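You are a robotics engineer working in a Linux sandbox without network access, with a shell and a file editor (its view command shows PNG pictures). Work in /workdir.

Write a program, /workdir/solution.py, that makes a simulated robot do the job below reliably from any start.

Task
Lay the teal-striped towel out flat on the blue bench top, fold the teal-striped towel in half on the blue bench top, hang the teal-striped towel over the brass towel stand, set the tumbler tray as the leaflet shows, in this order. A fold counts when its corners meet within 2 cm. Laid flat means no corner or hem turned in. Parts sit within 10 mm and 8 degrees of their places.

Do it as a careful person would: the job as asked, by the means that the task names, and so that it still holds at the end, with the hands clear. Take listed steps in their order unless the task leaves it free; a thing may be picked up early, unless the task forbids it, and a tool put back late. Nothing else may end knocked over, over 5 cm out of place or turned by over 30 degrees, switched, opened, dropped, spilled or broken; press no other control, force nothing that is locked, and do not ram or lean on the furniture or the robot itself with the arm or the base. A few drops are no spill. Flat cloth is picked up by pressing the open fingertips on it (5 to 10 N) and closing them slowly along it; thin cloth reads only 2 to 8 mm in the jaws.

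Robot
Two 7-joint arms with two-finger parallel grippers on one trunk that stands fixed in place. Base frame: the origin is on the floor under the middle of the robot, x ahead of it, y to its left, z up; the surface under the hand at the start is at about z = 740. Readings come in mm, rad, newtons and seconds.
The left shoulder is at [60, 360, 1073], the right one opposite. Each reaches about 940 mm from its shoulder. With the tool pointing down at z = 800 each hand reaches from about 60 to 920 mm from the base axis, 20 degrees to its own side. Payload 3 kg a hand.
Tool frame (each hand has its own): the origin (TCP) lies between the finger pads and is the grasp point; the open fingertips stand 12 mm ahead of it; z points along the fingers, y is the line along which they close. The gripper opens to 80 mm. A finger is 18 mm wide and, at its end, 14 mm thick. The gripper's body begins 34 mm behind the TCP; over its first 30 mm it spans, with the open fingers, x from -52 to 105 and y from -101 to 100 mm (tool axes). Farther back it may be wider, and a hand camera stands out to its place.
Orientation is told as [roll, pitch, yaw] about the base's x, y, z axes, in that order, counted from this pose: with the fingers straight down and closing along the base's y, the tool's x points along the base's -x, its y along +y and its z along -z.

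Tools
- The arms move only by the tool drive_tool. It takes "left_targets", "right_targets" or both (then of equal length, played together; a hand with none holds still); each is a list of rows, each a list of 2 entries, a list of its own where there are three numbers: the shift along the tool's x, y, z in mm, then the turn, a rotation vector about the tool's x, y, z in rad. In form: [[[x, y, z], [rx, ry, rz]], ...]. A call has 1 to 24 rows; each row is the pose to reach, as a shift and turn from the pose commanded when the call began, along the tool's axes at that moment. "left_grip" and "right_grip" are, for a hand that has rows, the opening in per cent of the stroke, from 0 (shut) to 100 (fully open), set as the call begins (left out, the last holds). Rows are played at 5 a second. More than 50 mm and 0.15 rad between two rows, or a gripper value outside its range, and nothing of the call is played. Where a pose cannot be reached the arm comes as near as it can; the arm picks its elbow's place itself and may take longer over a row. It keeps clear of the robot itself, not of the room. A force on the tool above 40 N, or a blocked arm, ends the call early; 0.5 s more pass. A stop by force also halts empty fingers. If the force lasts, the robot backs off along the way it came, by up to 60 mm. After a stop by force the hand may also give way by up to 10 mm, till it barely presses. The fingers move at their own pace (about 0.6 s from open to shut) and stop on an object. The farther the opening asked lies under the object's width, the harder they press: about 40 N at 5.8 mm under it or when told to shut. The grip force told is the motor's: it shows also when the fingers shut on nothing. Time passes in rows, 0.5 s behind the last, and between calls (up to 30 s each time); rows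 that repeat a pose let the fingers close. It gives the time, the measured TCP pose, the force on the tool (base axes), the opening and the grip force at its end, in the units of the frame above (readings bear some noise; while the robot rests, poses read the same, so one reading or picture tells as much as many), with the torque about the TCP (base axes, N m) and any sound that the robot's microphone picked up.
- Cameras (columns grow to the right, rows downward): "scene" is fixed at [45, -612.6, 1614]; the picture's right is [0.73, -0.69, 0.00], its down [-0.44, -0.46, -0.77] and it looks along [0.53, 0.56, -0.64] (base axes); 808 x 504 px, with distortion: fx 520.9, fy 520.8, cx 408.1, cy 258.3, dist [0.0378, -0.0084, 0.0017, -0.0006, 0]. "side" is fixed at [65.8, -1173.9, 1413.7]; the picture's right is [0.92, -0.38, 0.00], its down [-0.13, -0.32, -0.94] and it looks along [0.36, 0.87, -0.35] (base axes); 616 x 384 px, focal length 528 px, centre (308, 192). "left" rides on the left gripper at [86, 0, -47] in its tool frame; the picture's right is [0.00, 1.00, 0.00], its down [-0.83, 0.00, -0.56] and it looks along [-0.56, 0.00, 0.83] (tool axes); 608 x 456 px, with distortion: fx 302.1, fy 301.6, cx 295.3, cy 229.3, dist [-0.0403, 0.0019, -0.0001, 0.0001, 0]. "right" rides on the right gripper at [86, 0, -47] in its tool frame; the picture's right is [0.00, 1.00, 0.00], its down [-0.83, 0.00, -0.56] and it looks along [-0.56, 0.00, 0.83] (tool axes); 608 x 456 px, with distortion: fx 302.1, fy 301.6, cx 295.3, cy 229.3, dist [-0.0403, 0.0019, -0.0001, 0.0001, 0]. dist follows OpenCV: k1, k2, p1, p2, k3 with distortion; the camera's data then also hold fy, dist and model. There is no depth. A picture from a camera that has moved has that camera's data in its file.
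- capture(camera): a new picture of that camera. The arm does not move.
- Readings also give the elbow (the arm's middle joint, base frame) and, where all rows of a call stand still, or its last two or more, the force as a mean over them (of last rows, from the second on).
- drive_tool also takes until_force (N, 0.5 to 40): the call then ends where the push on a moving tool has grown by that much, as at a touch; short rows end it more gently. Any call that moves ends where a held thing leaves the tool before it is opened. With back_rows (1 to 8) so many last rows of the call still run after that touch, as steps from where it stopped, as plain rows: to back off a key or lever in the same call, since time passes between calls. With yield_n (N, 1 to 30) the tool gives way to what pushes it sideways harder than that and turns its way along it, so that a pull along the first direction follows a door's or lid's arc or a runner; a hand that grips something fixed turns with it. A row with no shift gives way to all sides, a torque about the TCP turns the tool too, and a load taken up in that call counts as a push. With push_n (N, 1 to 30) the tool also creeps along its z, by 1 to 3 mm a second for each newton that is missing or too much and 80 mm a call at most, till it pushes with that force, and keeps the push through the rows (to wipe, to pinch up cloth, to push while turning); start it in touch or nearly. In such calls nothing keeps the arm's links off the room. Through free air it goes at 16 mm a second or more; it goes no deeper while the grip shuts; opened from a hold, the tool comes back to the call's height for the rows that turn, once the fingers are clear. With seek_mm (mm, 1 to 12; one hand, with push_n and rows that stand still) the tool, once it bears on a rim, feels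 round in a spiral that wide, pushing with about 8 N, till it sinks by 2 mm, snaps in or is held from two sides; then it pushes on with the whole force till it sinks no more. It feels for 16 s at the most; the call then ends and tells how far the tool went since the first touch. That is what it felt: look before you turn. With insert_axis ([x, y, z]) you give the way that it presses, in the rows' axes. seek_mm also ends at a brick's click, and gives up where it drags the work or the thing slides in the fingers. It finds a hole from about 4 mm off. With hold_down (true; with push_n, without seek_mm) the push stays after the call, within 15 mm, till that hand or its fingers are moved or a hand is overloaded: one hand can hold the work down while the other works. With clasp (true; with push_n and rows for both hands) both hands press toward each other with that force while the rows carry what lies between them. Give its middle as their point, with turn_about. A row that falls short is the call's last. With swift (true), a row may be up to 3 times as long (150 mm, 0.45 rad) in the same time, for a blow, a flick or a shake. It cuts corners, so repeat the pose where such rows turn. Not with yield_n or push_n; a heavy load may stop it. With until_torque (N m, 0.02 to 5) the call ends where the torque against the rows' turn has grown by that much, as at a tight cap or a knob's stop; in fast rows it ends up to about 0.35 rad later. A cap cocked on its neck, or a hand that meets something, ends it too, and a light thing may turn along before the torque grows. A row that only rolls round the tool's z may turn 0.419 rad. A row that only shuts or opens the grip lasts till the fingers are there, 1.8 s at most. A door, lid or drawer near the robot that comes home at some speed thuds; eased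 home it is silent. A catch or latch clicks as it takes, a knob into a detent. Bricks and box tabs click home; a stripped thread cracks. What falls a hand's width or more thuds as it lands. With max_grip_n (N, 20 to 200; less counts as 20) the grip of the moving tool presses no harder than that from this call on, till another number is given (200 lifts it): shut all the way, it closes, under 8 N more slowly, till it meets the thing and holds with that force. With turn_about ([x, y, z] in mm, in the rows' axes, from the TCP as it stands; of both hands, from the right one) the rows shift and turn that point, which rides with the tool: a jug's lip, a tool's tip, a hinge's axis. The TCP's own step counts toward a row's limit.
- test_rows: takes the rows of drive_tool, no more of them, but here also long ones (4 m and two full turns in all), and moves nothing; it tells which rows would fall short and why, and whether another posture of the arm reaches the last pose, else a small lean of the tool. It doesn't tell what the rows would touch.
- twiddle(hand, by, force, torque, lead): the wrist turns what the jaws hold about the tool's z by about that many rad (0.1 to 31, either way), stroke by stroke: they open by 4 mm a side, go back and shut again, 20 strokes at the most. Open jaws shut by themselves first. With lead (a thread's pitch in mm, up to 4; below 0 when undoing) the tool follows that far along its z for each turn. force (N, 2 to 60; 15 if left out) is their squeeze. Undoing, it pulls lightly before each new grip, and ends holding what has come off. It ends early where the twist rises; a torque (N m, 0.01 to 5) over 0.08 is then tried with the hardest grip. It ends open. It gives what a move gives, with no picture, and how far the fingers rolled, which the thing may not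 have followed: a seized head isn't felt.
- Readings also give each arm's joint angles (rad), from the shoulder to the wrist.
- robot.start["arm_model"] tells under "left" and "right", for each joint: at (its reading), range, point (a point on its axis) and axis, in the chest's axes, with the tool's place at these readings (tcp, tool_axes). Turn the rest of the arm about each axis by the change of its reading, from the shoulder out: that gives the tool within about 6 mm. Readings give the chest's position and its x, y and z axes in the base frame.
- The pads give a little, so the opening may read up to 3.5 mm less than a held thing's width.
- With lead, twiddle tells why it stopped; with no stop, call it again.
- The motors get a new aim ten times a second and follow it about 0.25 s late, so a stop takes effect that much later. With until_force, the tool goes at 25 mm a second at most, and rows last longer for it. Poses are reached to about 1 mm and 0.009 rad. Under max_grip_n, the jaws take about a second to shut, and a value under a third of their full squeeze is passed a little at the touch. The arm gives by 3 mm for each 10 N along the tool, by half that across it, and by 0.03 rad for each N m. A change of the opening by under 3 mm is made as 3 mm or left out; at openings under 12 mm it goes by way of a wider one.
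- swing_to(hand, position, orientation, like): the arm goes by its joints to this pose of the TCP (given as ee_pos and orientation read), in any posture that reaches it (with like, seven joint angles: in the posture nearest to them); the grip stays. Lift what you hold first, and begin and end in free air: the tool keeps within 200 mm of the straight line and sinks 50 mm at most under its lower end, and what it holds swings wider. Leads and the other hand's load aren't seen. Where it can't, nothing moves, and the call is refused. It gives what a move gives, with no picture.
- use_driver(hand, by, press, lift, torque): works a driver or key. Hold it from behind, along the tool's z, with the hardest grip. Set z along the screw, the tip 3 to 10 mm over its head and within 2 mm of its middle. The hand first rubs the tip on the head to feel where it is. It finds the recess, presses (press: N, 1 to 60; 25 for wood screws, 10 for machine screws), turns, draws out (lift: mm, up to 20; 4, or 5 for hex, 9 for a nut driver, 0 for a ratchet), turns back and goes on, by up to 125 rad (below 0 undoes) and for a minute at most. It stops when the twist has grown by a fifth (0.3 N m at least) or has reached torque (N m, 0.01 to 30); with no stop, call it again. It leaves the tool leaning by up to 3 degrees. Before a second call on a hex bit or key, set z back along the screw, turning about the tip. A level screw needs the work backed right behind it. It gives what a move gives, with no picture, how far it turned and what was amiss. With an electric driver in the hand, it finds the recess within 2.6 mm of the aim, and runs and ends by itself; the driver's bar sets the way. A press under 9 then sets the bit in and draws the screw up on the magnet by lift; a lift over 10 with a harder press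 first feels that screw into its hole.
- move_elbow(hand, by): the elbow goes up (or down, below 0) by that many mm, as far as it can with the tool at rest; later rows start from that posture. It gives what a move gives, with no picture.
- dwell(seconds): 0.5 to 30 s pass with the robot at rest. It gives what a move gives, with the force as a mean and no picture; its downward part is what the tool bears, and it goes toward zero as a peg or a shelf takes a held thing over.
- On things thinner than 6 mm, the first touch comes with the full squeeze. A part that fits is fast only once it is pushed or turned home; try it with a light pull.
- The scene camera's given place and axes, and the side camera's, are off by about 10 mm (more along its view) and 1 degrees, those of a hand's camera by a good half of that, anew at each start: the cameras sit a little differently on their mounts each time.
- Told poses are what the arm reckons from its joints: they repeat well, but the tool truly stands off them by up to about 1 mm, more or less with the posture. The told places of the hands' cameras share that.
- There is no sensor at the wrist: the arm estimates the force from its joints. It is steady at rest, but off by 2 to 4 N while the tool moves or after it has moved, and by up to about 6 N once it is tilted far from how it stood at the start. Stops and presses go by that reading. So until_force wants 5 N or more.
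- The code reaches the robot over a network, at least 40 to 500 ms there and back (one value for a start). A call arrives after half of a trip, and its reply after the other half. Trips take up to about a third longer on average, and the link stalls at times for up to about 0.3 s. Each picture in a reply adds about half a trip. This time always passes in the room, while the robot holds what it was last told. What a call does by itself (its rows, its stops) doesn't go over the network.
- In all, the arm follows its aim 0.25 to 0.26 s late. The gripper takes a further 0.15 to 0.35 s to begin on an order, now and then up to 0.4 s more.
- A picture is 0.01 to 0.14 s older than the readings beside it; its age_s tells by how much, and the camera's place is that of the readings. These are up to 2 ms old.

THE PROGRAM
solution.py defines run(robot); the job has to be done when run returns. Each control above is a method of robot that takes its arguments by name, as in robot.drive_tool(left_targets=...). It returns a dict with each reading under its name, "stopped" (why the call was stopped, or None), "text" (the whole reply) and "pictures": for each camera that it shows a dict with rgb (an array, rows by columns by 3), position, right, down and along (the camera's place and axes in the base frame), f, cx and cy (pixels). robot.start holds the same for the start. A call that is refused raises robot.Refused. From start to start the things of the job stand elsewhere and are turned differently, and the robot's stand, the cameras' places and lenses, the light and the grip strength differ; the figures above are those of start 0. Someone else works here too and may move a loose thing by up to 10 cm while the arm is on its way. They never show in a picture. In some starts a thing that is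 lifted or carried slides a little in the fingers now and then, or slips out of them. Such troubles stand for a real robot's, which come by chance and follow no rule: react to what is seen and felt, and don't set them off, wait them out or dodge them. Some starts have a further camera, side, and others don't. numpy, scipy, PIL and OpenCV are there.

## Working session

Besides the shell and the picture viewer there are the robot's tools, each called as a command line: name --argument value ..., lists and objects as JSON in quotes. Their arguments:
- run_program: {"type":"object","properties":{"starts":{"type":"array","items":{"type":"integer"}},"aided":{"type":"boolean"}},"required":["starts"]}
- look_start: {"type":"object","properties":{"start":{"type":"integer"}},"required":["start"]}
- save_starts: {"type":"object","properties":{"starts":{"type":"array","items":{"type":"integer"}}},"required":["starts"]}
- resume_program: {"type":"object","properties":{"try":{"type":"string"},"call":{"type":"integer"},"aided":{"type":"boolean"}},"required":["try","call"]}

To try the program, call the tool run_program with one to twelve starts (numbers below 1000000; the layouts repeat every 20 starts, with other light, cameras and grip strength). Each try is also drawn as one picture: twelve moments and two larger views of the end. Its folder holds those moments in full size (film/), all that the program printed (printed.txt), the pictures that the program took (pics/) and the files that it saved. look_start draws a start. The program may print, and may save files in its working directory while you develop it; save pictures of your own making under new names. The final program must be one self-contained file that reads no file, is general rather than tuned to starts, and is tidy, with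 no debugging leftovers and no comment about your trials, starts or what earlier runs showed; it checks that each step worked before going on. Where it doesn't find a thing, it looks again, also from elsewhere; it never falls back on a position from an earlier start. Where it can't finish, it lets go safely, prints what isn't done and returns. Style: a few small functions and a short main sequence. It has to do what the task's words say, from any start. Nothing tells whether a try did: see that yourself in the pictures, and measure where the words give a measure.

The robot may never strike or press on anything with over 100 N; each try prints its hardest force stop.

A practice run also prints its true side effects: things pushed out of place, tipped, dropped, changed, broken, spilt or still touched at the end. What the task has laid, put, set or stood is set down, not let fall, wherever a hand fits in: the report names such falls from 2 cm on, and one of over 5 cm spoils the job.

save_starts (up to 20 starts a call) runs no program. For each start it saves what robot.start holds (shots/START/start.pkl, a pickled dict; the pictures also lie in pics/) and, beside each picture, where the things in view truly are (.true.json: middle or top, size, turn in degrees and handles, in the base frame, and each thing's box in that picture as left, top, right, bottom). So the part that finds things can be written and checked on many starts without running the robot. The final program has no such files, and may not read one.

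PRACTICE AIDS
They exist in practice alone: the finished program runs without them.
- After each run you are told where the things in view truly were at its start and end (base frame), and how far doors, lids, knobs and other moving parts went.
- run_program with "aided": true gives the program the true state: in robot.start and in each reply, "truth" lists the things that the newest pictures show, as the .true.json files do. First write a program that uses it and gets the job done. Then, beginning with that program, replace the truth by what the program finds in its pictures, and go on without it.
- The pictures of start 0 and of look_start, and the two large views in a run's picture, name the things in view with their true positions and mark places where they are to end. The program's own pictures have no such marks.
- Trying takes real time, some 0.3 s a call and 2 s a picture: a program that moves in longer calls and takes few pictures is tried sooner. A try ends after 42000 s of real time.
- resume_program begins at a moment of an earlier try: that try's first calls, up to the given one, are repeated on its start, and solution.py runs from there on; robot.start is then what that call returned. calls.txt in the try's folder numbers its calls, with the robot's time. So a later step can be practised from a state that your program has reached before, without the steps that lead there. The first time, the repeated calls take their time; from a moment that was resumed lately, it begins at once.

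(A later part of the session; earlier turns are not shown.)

```bash
cd /workdir; ls; ls src tmp runs; cat src/p1.py
```

```text
base.py
lib0.py
montage.py
pics
runs
sheet.py
shots
solution.py
src
start0
t1.py
tmp
runs:
002_start0
003_start3
004_start3
005_start0
005_start1
005_start10
005_start2
005_start4
005_start5
005_start6
005_start7
005_start8
005_start9
006_start11
006_start12
006_start13
006_start14
006_start15
006_start16
006_start17
006_start18
006_start19
006_start23
007_start3
008_start3
009_start3
010_start3
011_start3
012_start3
013_start20
013_start21
013_start22
013_start24
013_start25
013_start26
013_start27
013_start28
013_start29
013_start43
013_start63
013_start83
014_start30
014_start31
014_start32
014_start33
014_start34
014_start35
014_start36
014_start37
014_start38
014_start39
015_start3
016_start3
017_start3
018_start3

src:
p1.py

tmp:
a.png
b.png
ba.py
cal20.pkl
cal21.pkl
cal22.pkl
cal24.pkl
cal25.pkl
cal26.pkl
cal27.pkl
cal28.pkl
cal29.pkl
cal30.pkl
cal31.pkl
cal32.pkl
cal33.pkl
cal34.pkl
cal35.pkl
cal36.pkl
cal37.pkl
cal38.pkl
cal39.pkl
cal43.pkl
cal63.pkl
cal83.pkl
col.py
col2.py
corn.py
dims.py
fing.py
layouts.pkl
m0.png
m1.png
m2.png
m3.png
m4.png
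o.png
off.py
ov.py
show.py
"""Lay a towel flat, fold it, hang it over its stand, then set the tumbler tray.

Lengths are in mm and angles in degrees, in the base frame. A hand's pose is
[x, y, z, roll, pitch, yaw]; the place of a thing on the bench is [x, y, yaw].
"""
import itertools
from collections import namedtuple

import cv2
import numpy as np
from scipy.optimize import least_squares
from scipy.spatial.transform import Rotation

HANDS = ("left", "right")
SHOULDER = {"left": np.array([60, 360, 1073]), "right": np.array([60, -360, 1073])}
MID_YAW = {"left": -65, "right": 65}       # middle of each wrist's travel
CAMERA = np.array([86, 0, -47])            # hand camera in the tool frame
CAMERA_TILT = 34                           # between its view and the fingers

BENCH = 740
CLOTH = BENCH + 4
TOWEL_LENGTH, TOWEL_WIDTH = 480, 300
INSET = 20                                 # a corner is pinched this far inside both edges
RAIL, RAIL_LENGTH = BENCH + 213, 360
LEAFLET_SLOPE, LEAFLET_HEIGHT = np.tan(np.radians(30)), 262
TRAY_FLOOR, RINGS = BENCH + 6, (47, -47)   # ring centres along the tray
MAT_RADIUS, MAT_CENTRE, SLOTS = 38, BENCH + 44, (22, -22)
GLASS_HEIGHT = 85


class Setback(Exception):
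    """A step did not come out as it should."""


# ------------------------------------------------------------------ geometry

def unit(yaw):
    return np.array([np.cos(np.radians(yaw)), np.sin(np.radians(yaw))])


def bearing(vector):
    return np.degrees(np.arctan2(vector[1], vector[0]))


def wrap(angle, middle=0, period=360):
    return (angle - middle + period / 2) % period - period / 2 + middle


def ramp(value, low, high):
    return np.clip((value - low) / (high - low), 0, 1)


def lattice(*ticks):
    return np.array(list(itertools.product(*ticks)), float)


def rod(start, end, count):
    return np.linspace(start, end, count)


def ring(radius, z, count=16):
    return np.array([[*(radius * unit(a)), z] for a in np.arange(count) * 360 / count])


def put(points, places):
    """Points of a thing's own frame in the base frame, for one place or many."""
    x, y, yaw = np.moveaxis(np.asarray(places, float)[..., None], -2, 0)
    u, v, z = np.asarray(points, float).T
    cos, sin = np.cos(np.radians(yaw)), np.sin(np.radians(yaw))
    return np.stack(np.broadcast_arrays(x + u * cos - v * sin, y + u * sin + v * cos, z), -1)


def axes_of(pose):
    turn = Rotation.from_euler("xyz", np.asarray(pose)[..., 3:], degrees=True)
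    return turn.as_matrix() @ np.diag([-1, 1, -1])


def hand_pose(xy, z, yaw, pitch=0, roll=0):
    return np.array([xy[0], xy[1], z, roll, pitch, yaw], float)


def shifted(pose, dx=0, dy=0, dz=0):
    return pose + [dx, dy, dz, 0, 0, 0]


def backed_off(pose, distance):
    return shifted(pose, *(-distance * axes_of(pose)[:, 2]))


def viewpoint(xy, distance, yaw=0, tilt=5, z=BENCH):
    """The hand's pose from which its camera looks at a point, `tilt` off the vertical."""
    pose = hand_pose(xy, z, yaw, CAMERA_TILT - tilt)
    sight = np.array([-np.sin(np.radians(CAMERA_TILT)), 0, np.cos(np.radians(CAMERA_TILT))])
    return shifted(pose, *(-axes_of(pose) @ (CAMERA + distance * sight)))


# ------------------------------------------------------------------ pictures

class View:
    """A hand camera's picture, with the correction of that camera's mount."""

    def __init__(self, picture, mount=np.zeros(6)):
        told = np.column_stack([picture[key] for key in ("right", "down", "along")])
        self.origin = picture["position"] + told @ mount[3:]
        self.axes = told @ Rotation.from_rotvec(mount[:3]).as_matrix()
        self.lens = np.array([[picture["f"], 0, picture["cx"]],
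                              [0, picture.get("fy", picture["f"]), picture["cy"]], [0, 0, 1]])
        self.dist = np.array(picture.get("dist", np.zeros(5)), float)
        self.rgb = np.asarray(picture["rgb"])
        self.maps = {}

    def pixels(self, points):
        x, y, z = np.moveaxis((points - self.origin) @ self.axes, -1, 0)
        x, y = x / np.maximum(z, 1), y / np.maximum(z, 1)
        r2 = np.minimum(x * x + y * y, 3)
        gain = 1 + self.dist[0] * r2 + self.dist[1] * r2 * r2
        return np.stack([x * gain, y * gain], -1) * np.diag(self.lens)[:2] + self.lens[:2, 2]

    def rays(self, pixels):
        """Unit directions in the camera's own axes."""
        flat = cv2.undistortPoints(pixels.reshape(-1, 1, 2), self.lens, self.dist)[:, 0]
        rays = np.column_stack([flat, np.ones(len(flat))])
        return rays / np.linalg.norm(rays, axis=1, keepdims=True)

    def read(self, image, points):
        """The image's values where the points appear; NaN outside the picture."""
        pixels = self.pixels(points).astype(np.float32).reshape(-1, 2)
        rows = np.resize(pixels, (len(pixels) // 1000 + 1, 1000, 2))
        values = cv2.remap(image, rows, None, cv2.INTER_LINEAR, borderValue=(np.nan,) * 3)
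        return values.reshape(-1, *image.shape[2:])[:len(pixels)].reshape(
            points.shape[:-1] + image.shape[2:])

    def logs(self):
        return np.log(cv2.GaussianBlur(self.rgb.astype(np.float32), (0, 0), 0.7) + 2)

    def classify(self, tint, pose, opening):
        """Rate each pixel from 0 to 1 for each material, by its colour against the bench's."""
        logs = self.logs()
        red, blue = (logs[..., c] - logs[..., 1] - tint[c] for c in (0, 2))
        bench = ramp(np.hypot(red, blue), 0.09, 0.04)
        light = logs[..., 1] - np.median(logs[..., 1][bench >= min(1, bench.max())])
        white = ramp(light + 1.5 * np.clip(red - blue, 0, 0.2), 0.35, 0.55) * ramp(blue, -0.35, -0.25)
        teal = ramp(red - 0.8 * blue, -0.05, -0.25)
        warm = ramp(red, 0.12, 0.22) * ramp(blue, -0.25, -0.4)
        maps = {"bench": bench * ramp(light, 0.5, 0.35), "teal": teal, "warm": warm,
                "stripe": ramp(red - 0.8 * blue, 0.12, -0.05),
                "cloth": np.minimum(white + teal, 1),
                "mat": warm * ramp(blue, -0.65, -0.95),
                "brass": warm * ramp(red, 0.45, 0.35),
                "green": ramp(blue, -0.08, -0.2) * ramp(red, 0.04, -0.04) * (1 - teal),
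                "brown": ramp(red, 0.15, 0.35) * ramp(red + blue, -0.12, 0.02),
                "tray": ramp(red, 0.03, 0.07) * ramp(red - blue, 0.45, 0.35) * ramp(light, 0.3, 0.1)}
        hidden = np.zeros(light.shape, np.float32)
        for side in (1, -1):
            finger = [[x, side * (opening / 2 + y), z] for x in (-12, 12)
                      for y, z in ((-4, 14), (17, 14), (-4, -12), (17, -4), (8, -34), (46, -34))]
            outline = self.pixels(pose[:3] + finger @ axes_of(pose).T).astype(np.int32)
            cv2.fillConvexPoly(hidden, cv2.convexHull(outline), np.nan)
        self.maps = {name: (cv2.GaussianBlur(image, (0, 0), 0.7) + hidden).astype(np.float32)
                     for name, image in maps.items()}
        return self


def bench_tint(views):
    """Log colour of the bench against its green: the bluest wide area in one camera's pictures."""
    spots = lattice(range(250, 900, 10), range(-600, 500, 10), [BENCH])
    colours = np.concatenate([view.read(view.logs(), spots) for view in views])
    colours = (colours - colours[:, 1:2])[~np.isnan(colours[:, 0])]
    blueness = colours[:, 2] - colours[:, 0]
    return np.median(colours[abs(blueness - np.percentile(blueness, 85)) < 0.06], axis=0)


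def match_features(views):
    """Features seen in two views: the two views' numbers and the ray in each."""
    found = []
    for view in views:
        grey = cv2.cvtColor(view.rgb, cv2.COLOR_RGB2GRAY)
        keys, looks = cv2.SIFT_create(1200, contrastThreshold=0.015).detectAndCompute(grey, None)
        found.append((view.rays(cv2.KeyPoint_convert(keys) - 0.25), looks))
    pairs = [(i, j, found[i][0][best.queryIdx], found[j][0][best.trainIdx])
             for i, j in itertools.combinations(range(len(views)), 2)
             for best, second in cv2.BFMatcher().knnMatch(found[i][1], found[j][1], k=2)
             if best.distance < 0.8 * second.distance]
    return [np.array(column) for column in zip(*pairs)]


def calibrate(shots):
    """The mounts that make the matched rays of (hand, picture) shots meet, and where they meet."""
    first, second, ray_a, ray_b = match_features([View(picture) for _, picture in shots])
    spread = np.tile(np.repeat([0.01, 7], 3), 2)

    def meet(guess):
        mounts = dict(zip(HANDS, (guess * spread).reshape(2, 6)))
        views = [View(picture, mounts[hand]) for hand, picture in shots]
        axes, origins = np.array([v.axes for v in views]), np.array([v.origin for v in views])
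        a, b = np.einsum("nij,nj->ni", axes[first], ray_a), np.einsum("nij,nj->ni", axes[second], ray_b)
        base, normal = origins[second] - origins[first], np.cross(a, b)
        size = np.linalg.norm(normal, axis=1)
        s, t = ((np.cross(base, ray) * normal).sum(1) / size ** 2 for ray in (b, a))
        miss = views[0].lens[0, 0] * (base * normal).sum(1) / size / np.hypot(s, t)
        sound = (size > 0.1) & (np.minimum(s, t) > 200) & (np.minimum(s, t) < 1600)
        return miss, sound, origins[first] + a * s[:, None], mounts

    guess = np.zeros(12)
    for gate, scale in ((15, 3), (4, 0.5), (1.5, 0.5)):
        miss, sound = meet(guess)[:2]
        keep = sound & (abs(miss) < gate)
        guess = least_squares(lambda g: np.r_[meet(g)[0][keep] / scale, g], guess, loss="soft_l1").x
    points, mounts = meet(guess)[2:]
    return mounts, points[keep]


# ------------------------------------------------------------ finding things

# A model has a landmark, which must show its material, and cues: each is a material,
# points of the thing that show it and points beside the thing that do not.
Model = namedtuple("Model", "material landmark cues")
Match = namedtuple("Match", "place score")


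def glass_points(margin=0):
    return np.concatenate([ring(r + margin, BENCH + z) for r, z in ((29, 2), (27, 42), (24, 84))])


def glass_model(colour):
    return Model(colour, [0, 0, BENCH + 42], [(colour, glass_points(-3), None)])


def mat_arcs(slots, *radii):
    return np.array([[r * c, slot, MAT_CENTRE + r * s] for slot in slots for r in radii
                     for c, s in map(unit, range(0, 181, 18))]).reshape(-1, 3)


def rack_model(slots):
    return Model("warm", [0, 0, BENCH + 20], [("mat", mat_arcs(slots, 27, 31, 35), mat_arcs(slots, 39, 43))])


def mat_model(z):
    return Model("mat", [0, 0, z], [("mat", np.r_[ring(31, z), ring(35, z)], np.r_[ring(39, z), ring(43, z)])])


def outline(half_x, half_y, z, count=10):
    corners = [[half_x * i, half_y * j, z] for i, j in ((1, 1), (-1, 1), (-1, -1), (1, -1), (1, 1))]
    return np.concatenate([rod(a, b, count) for a, b in zip(corners, corners[1:])])


def tray_model():
    def rims(z, *margins):
        return np.concatenate([outline(100 + m, 53 + m, z) for m in margins])
    return Model("tray", [0, 0, TRAY_FLOOR], [("tray", rims(BENCH + 7, -2, -8), rims(BENCH + 4, 3, 9))])


def stand_points(count):
    ends = [[-RAIL_LENGTH / 2, 0, RAIL], [RAIL_LENGTH / 2, 0, RAIL]]
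    return np.concatenate([rod(*ends, count)] + [rod(end, [*end[:2], BENCH + 5], count) for end in ends])


def stand_model():
    skin = np.concatenate([stand_points(10) + offset for offset in 4 * np.r_[np.eye(3), -np.eye(3)]])
    return Model("brass", [0, 0, RAIL], [("brass", skin, None)])


def patch(side, along, across=(3, 9, 16), z=CLOTH):
    """Points of the towel, given from a corner along its long edge and across, in the frame
    of that corner's pinch point: x runs in along the long edge, the hem toward y * side."""
    return (lattice(along, across, [z]) - [INSET, INSET, 0]) * [1, side, 1]


def stripe_cue(side, across, z=CLOTH):
    return "stripe", patch(side, (19, 22, 42, 63, 73), across, z), patch(side, (5, 11, 29, 35, 51), across, z)


def edge_cues(side, z=CLOTH):
    along = (3, 10, 20, 32, 50)
    return [("cloth", patch(side, (3, 9), z=z), patch(side, (-3, -7), z=z)),
            ("cloth", patch(side, along, (3, 9), z), patch(side, along, (-3, -7), z))]


def corner_model(side):
    return Model("teal", patch(side, [68], [10])[0], edge_cues(side) + [stripe_cue(side, (3, 9, 16))])


def crease_model(side):
    return Model("cloth", [0, 0, CLOTH + 8], edge_cues(side, CLOTH + 8))


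def shown(views, material, points):
    """How much each point looks like a material, as a mean over the views that see it."""
    values = np.array([view.read(view.maps[material], points) for view in views])
    seen = ~np.isnan(values)
    return np.where(seen, values, 0).sum(0) / np.maximum(seen.sum(0), min(len(views), 2))


def score(views, cues, places):
    """From 0 to 1; every cue has to fit for a high score."""
    def level(material, points):
        return 0 if points is None else shown(views, material, put(points, places)).mean(-1)
    contrasts = [level(material, on) - level(material, off) for material, on, off in cues]
    return (np.mean(contrasts, axis=0) + np.min(contrasts, axis=0)) / 2


def refine(views, cues, place, turn):
    steps = lattice((0, -1, 1), (0, -1, 1), (0, -1, 1)) * [3, 3, turn]
    for shrink in 0.85 ** np.arange(16):
        trials = place + steps * shrink
        scores = score(views, cues, trials)
        place = trials[scores.argmax()]
    return Match(place, scores.max())


def search(views, model, spots, yaws=(0,), count=1):
    """The best matches of a model whose landmark is at one of the spots, best first."""
    there = shown(views, model.material, np.column_stack([spots, np.full(len(spots), model.landmark[2])]))
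    spots = spots[np.argsort(-there)[:min((there > 0.4).sum(), 2500)]]
    if not len(spots):
        return [Match(np.zeros(3), 0)]
    places = [np.column_stack([spots - put([model.landmark], [0, 0, yaw])[0, :2], np.full(len(spots), yaw)])
              for yaw in yaws]
    scores = np.concatenate([score(views, model.cues, part) for part in places])
    places, matches = np.concatenate(places), []
    for _ in range(count):
        place = places[scores.argmax()]
        matches.append(refine(views, model.cues, place, np.ptp(yaws) / len(yaws) / 2))
        scores[np.linalg.norm(places[:, :2] - place[:2], axis=1) < 50] = -1
    return sorted(matches, key=lambda match: -match.score)


def around(xy, span, step=3):
    ticks = np.arange(-span, span + 1, step)
    return lattice(ticks, ticks) + xy[:2]


def find_front(views):
    """x of the bench's front edge."""
    xs = np.arange(120, 620, 2)
    spots = lattice(xs, range(-550, 400, 10), [BENCH]).reshape(len(xs), -1, 3)
    blue = np.median(shown(views, "bench", spots), axis=1)
    return xs[np.argmax(blue > 0.3)]


def find_leaflet(points, front):
    """The middle of the leaflet's lower edge with the way it faces, and its half width."""
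    points = points[(points[:, 0] > front + 280) & (abs(points[:, 2] - BENCH - 140) < 125)]
    best = np.zeros(len(points), bool)
    for yaw in np.arange(-40, 40, 0.5):
        depth = points[:, :2] @ unit(yaw) - (points[:, 2] - BENCH) * LEAFLET_SLOPE
        near = abs(depth[:, None] - depth[::5]) < 4
        on = near[:, near.sum(0).argmax()]
        if on.sum() > best.sum():
            best, facing, distance = on, yaw, np.median(depth[on])
    if best.sum() < 30:
        raise Setback("the leaflet was not found")
    low, high = np.percentile(points[best, :2] @ unit(facing + 90), [1, 99])
    middle = distance * unit(facing) + (low + high) / 2 * unit(facing + 90)
    return np.array([*middle, facing]), (high - low) / 2 + 30
```

```bash
cd /workdir; cat base.py; cat t1.py
```

```text
import numpy as np, cv2, pickle
from scipy.spatial.transform import Rotation as Rot
DOWN=np.diag([-1.,1.,-1.])
def tool(yaw=0,pitch=0,roll=0):
    """tool axes; yaw about base z last"""
    return Rot.from_euler('xyz',[roll,pitch,yaw],degrees=True).as_matrix()@DOWN
class Bot:
    def __init__(s,robot):
        s.r=robot; s.last=dict(robot.start); s.n=0
    def upd(s,rep):
        s.last.update({k:v for k,v in rep.items()}); return rep
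    def pos(s,h): return np.array(s.last[h+'_ee_pos'],float)
    def rot(s,h): return Rot.from_euler('xyz',s.last[h+'_orientation']).as_matrix()@DOWN
    def force(s,h): return np.array(s.last[h+'_contact_force'],float)
    def width(s,h): return s.last[h+'_width']
    def path(s,paths,step=45,turn=0.14,grips={},hold=0,**kw):
        """paths: hand -> list of (pos,R) (equal lengths)"""
        hs=list(paths); cur={h:(s.pos(h),s.rot(h)) for h in hs}; rows={h:[] for h in hs}
        for i in range(len(paths[hs[0]])):
            n=1; seg={}
            for h in hs:
                p,R=paths[h][i]; p=cur[h][0] if p is None else np.array(p,float); R=cur[h][1] if R is None else R
                rv=Rot.from_matrix(cur[h][1].T@R).as_rotvec(); seg[h]=(p,R,rv)
                n=max(n,int(np.ceil(np.linalg.norm(p-cur[h][0])/step)),int(np.ceil(np.linalg.norm(rv)/turn)))
            for h in hs:
                p,R,rv=seg[h]
                for k in range(1,n+1): rows[h].append((cur[h][0]+(p-cur[h][0])*k/n,cur[h][1]@Rot.from_rotvec(rv*k/n).as_matrix()))
                cur[h]=(p,R)
        for h in hs: rows[h]+=[rows[h][-1]]*hold
        N=len(rows[hs[0]]); ref={h:(s.pos(h),s.rot(h)) for h in hs}
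        for a in range(0,N,24):
            args=dict(kw)
            for h in hs:
                p0,R0=ref[h]
                args[h+'_targets']=[[(R0.T@(p-p0)).tolist(),Rot.from_matrix(R0.T@R).as_rotvec().tolist()] for p,R in rows[h][a:a+24]]
                ref[h]=rows[h][a:a+24][-1]
                if h in grips and a==0: args[h+'_grip']=float(np.clip(grips[h]/80*100,0,100))
            rep=s.upd(s.r.drive_tool(**args))
            for k in rep:
                if 'short' in k or 'note' in k: print(k,rep[k])
            if rep['stopped']: print('stopped',rep['stopped']); break
        return rep
    def move(s,h,p=None,R=None,grip=None,**kw):
        return s.path({h:[(p,R)]},grips={} if grip is None else {h:grip},**kw)
    def grip(s,h,w,**kw): return s.move(h,grip=w,**kw)
    def snap(s,c,name=None):
        rep=s.upd(s.r.capture(camera=c)); p=rep['pictures'][c]
        if name: pickle.dump({'pic':p,'truth':rep.get('truth'),'state':{k:v for k,v in s.last.items() if k not in('pictures',)}},open(name+'.pkl','wb'))
        return p
CAM=np.array([86.,0,-47.])
def look_pose(target,dist,yaw=0,tilt=0):
    """hand pose whose camera looks at target from dist, tilt deg off vertical (34 = tool straight down)"""
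    R=tool(yaw,34-tilt)
    al=R@np.array([-0.56,0,0.83]); al/=np.linalg.norm(al)
    return np.array(target)-al*dist-R@CAM,R
def towel_truth(b):
    for t in b.last.get('truth') or []:
        if 'towel' in t['name'] and 'own_corners' in t: return t
def st(b,h,tag=''):
    print(tag,h,b.pos(h),'F',b.force(h),'w',b.width(h),b.last[h+'_gripper_force'],'t',b.last['time_s'])
def pinch(b,h,xy,yaw,opening=44,zt=740,press=7,shut=0):
    R=tool(yaw)
    b.move(h,[xy[0],xy[1],zt+60],R,grip=opening); b.move(h,[xy[0],xy[1],zt+24],R); st(b,h,'above')
    b.move(h,[xy[0],xy[1],zt+5],R,until_force=5,step=4); st(b,h,'touch')
    b.move(h,hold=2,push_n=press); st(b,h,'press')
    b.move(h,grip=shut,hold=7,push_n=press,max_grip_n=60); st(b,h,'shut')
def both(b,x,z,yc=100,sep=438,Rl=None,Rr=None):
    return ([x,yc+sep/2,z],Rl),([x,yc-sep/2,z],Rr)
def go(b,pts,**kw):
    return b.path({'left':[p[0] for p in pts],'right':[p[1] for p in pts]},**kw)
def pinch2(b,h,xy,R,opening=36,zt=740,press=7):
    b.path({h:[([xy[0],xy[1],zt+90],R),([xy[0],xy[1],zt+22],R)]},grips={h:opening}); st(b,h,'above')
    b.move(h,hold=2,push_n=press); st(b,h,'press')
    b.move(h,grip=0,hold=4,push_n=press,max_grip_n=80); st(b,h,'shut')
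def corners(b,c='side'):
    b.snap(c); t=towel_truth(b); print(t and (t['own_corners'],t['lies_open'],t['top_z'])); return np.array(t['own_corners']) if t else None
def pinch3(b,h,xy,R,opening=36,zt=740,press=7):
    tip=np.array([xy[0],xy[1],zt+4.]); z=R[:,2]; lift=9*abs(R[2,0])
    p=tip-z*12+[0,0,lift]
    b.path({h:[(p-z*80,R),(p-z*5,R)]},grips={h:opening}); st(b,h,'above')
    b.move(h,hold=2,push_n=press); st(b,h,'press')
    b.move(h,grip=0,hold=3,push_n=press,max_grip_n=200); st(b,h,'shut')
def tipose(xy,R,zt=740):
    return np.array([xy[0],xy[1],zt+4.+9*abs(R[2,0])])-R[:,2]*12
def test(b,paths):
    args={}
    for h,pts in paths.items():
        p0,R0=b.pos(h),b.rot(h)
        args[h+'_targets']=[[(R0.T@(np.array(p)-p0)).tolist(),Rot.from_matrix(R0.T@R).as_rotvec().tolist()] for p,R in pts]
    return b.r.test_rows(**args)['text']
def RX(a): return Rot.from_euler('x',a,degrees=True).as_matrix()
def RY(a): return Rot.from_euler('y',a,degrees=True).as_matrix()
def RZ(a): return Rot.from_euler('z',a,degrees=True).as_matrix()
def run(robot):
    b=Bot(robot)
    front,ys=455,410
    b.path({'left':[([690,215,900],tool(-90))],'right':[([690,-45,900],tool(90))]})
    pinch3(b,'left',[699,212],tool(-90),opening=44,zt=741); b.snap('left')
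    pinch3(b,'right',[697,-45],tool(90),opening=44,zt=741); b.snap('right')
    sep=np.linalg.norm(b.pos('left')-b.pos('right')); yc=84; xm=front+225
    def P(c,a,f,g=1):
        d=RZ(-a)@np.array([0,sep/2,0]); c=np.array(c,float)
        Rr=RZ(-a+90)@RX(75*f)@tool(0); Rl=RZ(-a+90)@RX(-20*f*g)@RY(-10*f)@tool(-180)
        return (c+d-Rl[:,2]*[20,20,0],Rl),(c-d-Rr[:,2]*[20,20,0],Rr)
    go(b,[P([690,yc,800],0,0),P([600,yc,1030],0,0)],step=30); st(b,'left'); st(b,'right'); corners(b)
    go(b,[P([front+190,yc+30,1130],45,.5),P([xm,ys-140,1235],90,1),P([xm,ys+22,1235],90,1)],step=30,hold=3); st(b,'left'); st(b,'right'); corners(b); b.snap('left'); b.snap('right')
    go(b,[P([xm,ys+22,1090],90,1)],step=20); corners(b); b.snap('left'); b.snap('right')
    go(b,[P([xm,ys-25,1078],90,1),P([xm,ys-85,1040],90,1),P([xm,ys-115,970],90,1),P([xm,ys-85,890],90,1)],step=20); st(b,'left'); st(b,'right'); corners(b); b.snap('left'); b.snap('right')
    go(b,[P([xm,ys-85,890],90,1)],grips={'left':40,'right':40},hold=3); corners(b)
    go(b,[P([xm,ys-150,900],90,1),P([xm,ys-300,1050],90,.5)],step=30); corners(b); b.snap('right')
    b.path({'left':[look_pose([700,410,880],450,80,50)],'right':[([450,-250,1100],tool(0))]},grips={'left':80}); corners(b,'left')
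```

View /workdir/start0/pics/000_scene.png

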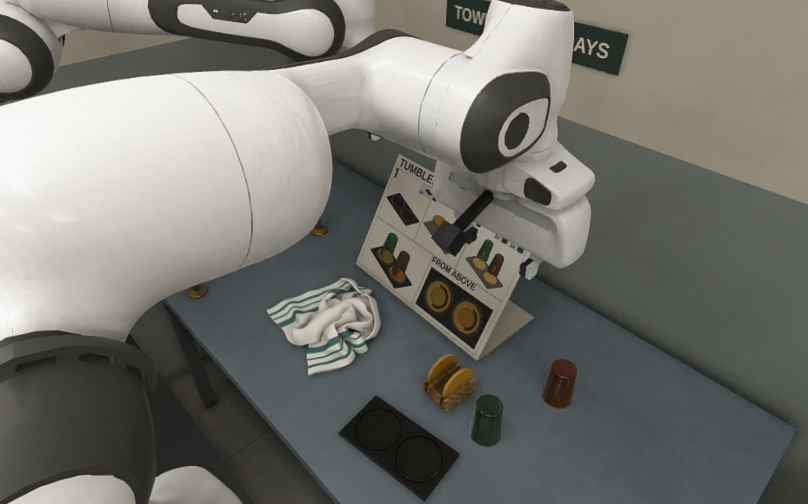

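```bash
cd /workdir; ls runs/018_start3 runs/018_start3/film runs/018_start3/pics; cat runs/018_start3/printed.txt; cat tmp/off.py tmp/show.py tmp/corn.py; cat sheet.py lib0.py
```

```text
runs/018_start3:
calls.txt
film
film.png
pics
printed.txt
solution.py

runs/018_start3/film:
00_130s.png
01_137s.png
02_137s.png
03_145s.png
04_145s.png
05_157s.png
06_157s.png
07_168s.png
08_168s.png
09_180s.png
10_180s.png
11_180s.png

runs/018_start3/pics:
110_left.json
110_left.png
116_left.json
116_left.png
121_right.json
121_right.png
123_side.json
123_side.png
127_side.json
127_side.png
128_left.json
128_left.png
129_right.json
129_right.png
131_side.json
131_side.png
132_left.json
132_left.png
133_right.json
133_right.png
136_side.json
136_side.png
137_left.json
137_left.png
138_right.json
138_right.png
140_side.json
140_side.png
142_side.json
142_side.png
143_right.json
143_right.png
146_left.json
146_left.png
above left [699.2 210.6 762.2] F [-0.5  1.9  2.6] w 44.1 0.1 t 135.4
press left [698.7 211.  759.7] F [0.1 0.5 4.5] w 44.1 0.0 t 136.8
shut left [699.3 210.9 758.4] F [-0.3  0.8  6.8] w 4.6 24.3 t 139.2
above right [697.1 -45.6 762.2] F [ 0.2 -3.6 -0.5] w 44.5 0.0 t 142.0
press right [697.2 -46.  759.2] F [-1.5 -3.8  6.7] w 44.5 0.3 t 143.5
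shut right [697.6 -45.6 759.6] F [ 1.  -2.4  6.2] w 4.6 24.3 t 145.4
 left [ 598.9  212.2 1027.3] F [ 1.  -0.1  1.5] w 4.6 24.1 t 149.8
 right [ 599.8  -44.8 1027. ] F [ 0.9 -0.9 -0.8] w 4.6 24.1 t 149.8
([[576.0, -66.0, 829.0], [575.0, 228.0, 832.0], [607.0, 235.0, 760.0], [601.0, -62.0, 755.0]], 0.08, 1028.0)
 left [ 803.9  428.8 1233.6] F [ 1.1  0.3 -0.2] w 4.6 24.0 t 159.1
 right [ 552.2  411.9 1233.8] F [-2.2  0.8 -4. ] w 4.6 23.7 t 159.1
([[518.0, 464.0, 1065.0], [812.0, 442.0, 1040.0], [822.0, 399.0, 969.0], [526.0, 430.0, 973.0]], 0.09, 1237.0)
([[518.0, 465.0, 922.0], [812.0, 454.0, 897.0], [823.0, 412.0, 825.0], [527.0, 428.0, 830.0]], 0.09, 1094.0)
stopped stopped in row 15 (left hand): the force on the tool passed its limit at 52 N (the readings are from after the stop); the commanded pose is now the measured one
 left [806.  308.9 951.9] F [1.2 0.9 5. ] w 4.6 24.2 t 168.1
 right [551.9 294.1 926.9] F [ 0.9  0.2 -3.4] w 4.6 24.0 t 168.1
([[527.0, 444.0, 926.0], [823.0, 443.0, 920.0], [839.0, 415.0, 844.0], [543.0, 423.0, 830.0]], 0.33, 970.0)
stopped stopped in row 2 (left hand): the force on the tool passed its limit at 49 N (the readings are from after the stop); the commanded pose is now the measured one
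([[527.0, 448.0, 940.0], [822.0, 449.0, 920.0], [837.0, 388.0, 847.0], [542.0, 408.0, 836.0]], 0.18, 971.0)
([[638.0, 311.0, 743.0], [868.0, 326.0, 743.0], [702.0, 373.0, 775.0], [555.0, 325.0, 743.0]], 0.3, 797.0)
([[638.0, 311.0, 743.0], [868.0, 326.0, 743.0], [702.0, 373.0, 775.0], [555.0, 325.0, 743.0]], 0.3, 797.0)
import sys,time,pickle,os
sys.path[:0]=['/workdir/src','/workdir/tmp']
from p1 import *
from ba import allviews
np.set_printoptions(precision=1,suppress=True,linewidth=220)
NOM=np.array([[0,1,0],[-0.829,0,-0.559],[-0.559,0,0.829]]).T
def pose_of(p):
    R=np.column_stack([p[k] for k in('right','down','along')])@NOM.T
    return np.r_[p['position']-R@CAMERA,Rotation.from_matrix(R@np.diag([-1,1,-1])).as_euler('xyz',degrees=True)]
def world(s):
    f=f'/workdir/tmp/cal{s}.pkl'; shots=allviews(s)
    if not os.path.exists(f): pickle.dump(calibrate(shots),open(f,'wb'))
    mounts,pts=pickle.load(open(f,'rb'))
    tint={h:bench_tint([View(p) for hh,p in shots if hh==h]) for h in HANDS}
    return [View(p,mounts[h]).classify(tint[h],pose_of(p),80) for h,p in shots],pts
ALL=[43,63,83,20,21,22]+list(range(24,40))
if __name__=='__main__':
  res={}
  for s in list(map(int,sys.argv[1:])) or ALL:
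    t=time.time(); V,pts=world(s); t1=time.time()
    front=find_front([V[1],V[5]]); leaf,hw=find_leaflet(pts,front)
    spots=lattice(np.arange(front,front+520,4),np.arange(-720,620,4)); spots=spots[(spots-leaf[:2])@unit(leaf[2])<np.where(abs((spots-leaf[:2])@unit(leaf[2]+90))<hw,0,999)]
    out={}
    for n,m,y in [('stand',stand_model(),range(-15,16,3)),('tray',tray_model(),range(0,180,10)),('rack',rack_model(SLOTS),range(-90,90,10)),('green',glass_model('green'),(0,)),('brown',glass_model('brown'),(0,))]:
        out[n]=search(V,m,spots,y)[0]
    res[s]=dict(front=front,leaf=(leaf,hw),**{n:m.place for n,m in out.items()})
    print(s,front,'leaf',leaf.round(),round(hw),*['%s %.2f'%(m.place if n in('stand','tray','rack') else m.place[:2],m.score) for n,m in out.items()],'t %.1f %.1f'%(t1-t,time.time()-t1))
  if len(res)>20: pickle.dump(res,open('/workdir/tmp/layouts.pkl','wb'))
import sys
sys.path[:0]=['/workdir/tmp']
from off import *
COL={'bench':(0,0,110),'cloth':(255,255,255),'teal':(-255,0,0),'mat':(255,160,0),'brass':(90,90,0),'green':(0,255,0),'brown':(255,0,0),'tray':(130,60,130)}
def paint(v):
    im=np.zeros(v.rgb.shape)
    for k,c in COL.items(): im+=np.nan_to_num(v.maps[k])[...,None]*c
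    return np.clip(im,0,255).astype('u1')
def dots(im,v,model,place,sc=1):
    for pts,w in [(p,w) for c in model.cues for p,w in((c[1],1),(c[2],-1)) if p is not None]:
        for u in v.pixels(put(pts,place)): cv2.circle(im,tuple(((u+.5)*sc-.5).round().astype(int).tolist()),0 if sc==1 else 1,(255,0,255) if w>0 else (0,255,255),-1)
    return im
if __name__=='__main__':
    L=pickle.load(open('/workdir/tmp/layouts.pkl','rb')); rows=[]
    for s,i in [(25,5),(63,7),(29,1)]:
        V,_=world(s); v=V[i]; im=v.rgb.copy()
        for n,m in [('stand',stand_model()),('tray',tray_model()),('rack',rack_model(SLOTS)),('green',glass_model('green')),('brown',glass_model('brown'))]: dots(im,v,m,L[s][n])
        rows.append(np.vstack([im[::-1,::-1],paint(v)[::-1,::-1]]))
    cv2.imwrite('/workdir/tmp/a.png',np.hstack(rows)[...,::-1])
import sys
sys.path[:0]=['/workdir/tmp']
from show import *
def orth(v,c,half,res,img=None,z=CLOTH):
    t=np.arange(half,-half,-res); X,Y=np.meshgrid(c[0]+t,c[1]+t,indexing='ij')
    uv=v.pixels(np.stack([X,Y,np.full_like(X,z)],-1)).astype('f4')
    return cv2.remap(v.rgb if img is None else img,uv,None,cv2.INTER_LINEAR)
def mark(im,c,half,res,m,side):
    P=put(np.array([[30,-20,0],[-20,-20,0],[-20,10,0]])*[1,side,1],m.place)[:,:2]; q=((c+half-P)/res)[:,::-1].round().astype(np.int32)
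    col=(255,0,0) if side>0 else (255,0,255); cv2.polylines(im,[q],False,col,1); cv2.putText(im,'%.2f'%m.score,tuple((q[1]+[-15,12]).tolist()),0,.45,col,1)
if __name__=='__main__':
  L=pickle.load(open('/workdir/tmp/layouts.pkl','rb')); ims=[]
  for s in ALL[2:]:
    V,_=world(s); f=L[s]['front']; c=np.array([f+190,L[s]['stand'][1]-340.]); vs=[V[1]]
    im=orth(V[1],c,210,1.2); t=time.time(); out=[]
    for side in (1,-1):
        for m in search(vs,corner_model(side),around(c,210),range(0,360,10),3):
            if m.score>.3: out.append('%+d:%.2f/%.2f@%d,%d,%d'%(side,m.score,score(vs,[('stripe',patch(side,(19,22),(30,38,46)),patch(side,(9,32),(30,38,46)))],m.place),*(m.place[:2]-c),wrap(m.place[2])))
    print(s,*out); cv2.putText(im,str(s),(5,20),0,.7,(255,255,0),2); ims.append(im)
  print(time.time()-t)
  cv2.imwrite('/workdir/tmp/a.png',np.vstack([np.hstack(ims[i:i+5]) for i in range(0,20,5)])[...,::-1])
import sys,cv2,numpy as np,glob
# sheet.py out cols scale files...
out,cols,sc=sys.argv[1],int(sys.argv[2]),float(sys.argv[3]); ims=[]
for f in sys.argv[4:]:
    im=cv2.imread(f)
    if '_left' in f or '_right' in f: im=np.ascontiguousarray(im[::-1,::-1])
    im=cv2.resize(im,(int(608*sc),int(456*sc)),interpolation=cv2.INTER_AREA if sc<1 else cv2.INTER_CUBIC)
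    cv2.putText(im,f.split('/')[-1][:-4],(4,14),0,0.5,(0,0,255),1); ims.append(im)
while len(ims)%cols: ims.append(ims[0]*0)
cv2.imwrite(out,np.vstack([np.hstack(ims[i:i+cols]) for i in range(0,len(ims),cols)]))
import pickle,numpy as np,cv2
def load(i): return pickle.load(open(f'/workdir/shots/{i}/start.pkl','rb'))
def project(p,X):
    X=np.asarray(X,float); d=X-np.asarray(p['position'])
    z=d@p['along']; x=d@p['right']/z; y=d@p['down']/z
    if 'dist' in p:
        k1,k2,p1,p2,k3=p['dist']; r2=x*x+y*y; s=1+k1*r2+k2*r2*r2+k3*r2**3
        x,y=x*s+2*p1*x*y+p2*(r2+2*x*x), y*s+p1*(r2+2*y*y)+2*p2*x*y
    return np.stack([p['cx']+p['f']*x,p['cy']+p.get('fy',p['f'])*y],-1),z
def ortho(p,z=740,x0=300,x1=1150,y0=-700,y1=750,res=2.0):
    xs=np.arange(x1,x0,-res); ys=np.arange(y1,y0,-res)
    X,Y=np.meshgrid(xs,ys,indexing='ij')
    uv,d=project(p,np.stack([X,Y,np.full_like(X,z)],-1))
    uv[d<=0]=-10
    return cv2.remap(p['rgb'],uv[...,0].astype('f4'),uv[...,1].astype('f4'),cv2.INTER_LINEAR)
def ray(p,uv):
    uv=np.asarray(uv,float).reshape(-1,1,2)
    K=np.array([[p['f'],0,p['cx']],[0,p.get('fy',p['f']),p['cy']],[0,0,1]])
    xy=cv2.undistortPoints(uv,K,np.asarray(p.get('dist',np.zeros(5)),float)).reshape(-1,2)
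    d=xy[:,:1]*p['right']+xy[:,1:]*p['down']+p['along']
    return d/np.linalg.norm(d,axis=1,keepdims=True)
def hit(p,uv,z=740):
    d=ray(p,uv); return p['position']+d*((z-p['position'][2])/d[:,2:])
def tri(obs):
    A=np.zeros((3,3));b=np.zeros(3)
    for p,uv in obs:
        d=ray(p,uv)[0]; M=np.eye(3)-np.outer(d,d); A+=M; b+=M@p['position']
    return np.linalg.solve(A,b)
def pic(f):
    import json
    p={k:(np.array(v) if isinstance(v,list) else v) for k,v in json.load(open(f[:-4]+'.json')).items()}
    p['rgb']=np.ascontiguousarray(cv2.imread(f)[...,::-1]); return p
def grid(im,x1,y1,res,step=50):
    im=im.copy()
    for x in range(int(x1//step*step),int(x1-im.shape[0]*res),-step):
        r=int(round((x1-x)/res)); cv2.putText(im,str(x),(0,r+4),0,0.35,(255,255,0))
        for y in range(int(y1//step*step),int(y1-im.shape[1]*res),-step):
            c=int(round((y1-y)/res)); cv2.circle(im,(c,r),1,(255,0,0),-1)
            if x==int(x1//step*step): cv2.putText(im,str(y),(c-10,22),0,0.35,(255,255,0))
    return im
```

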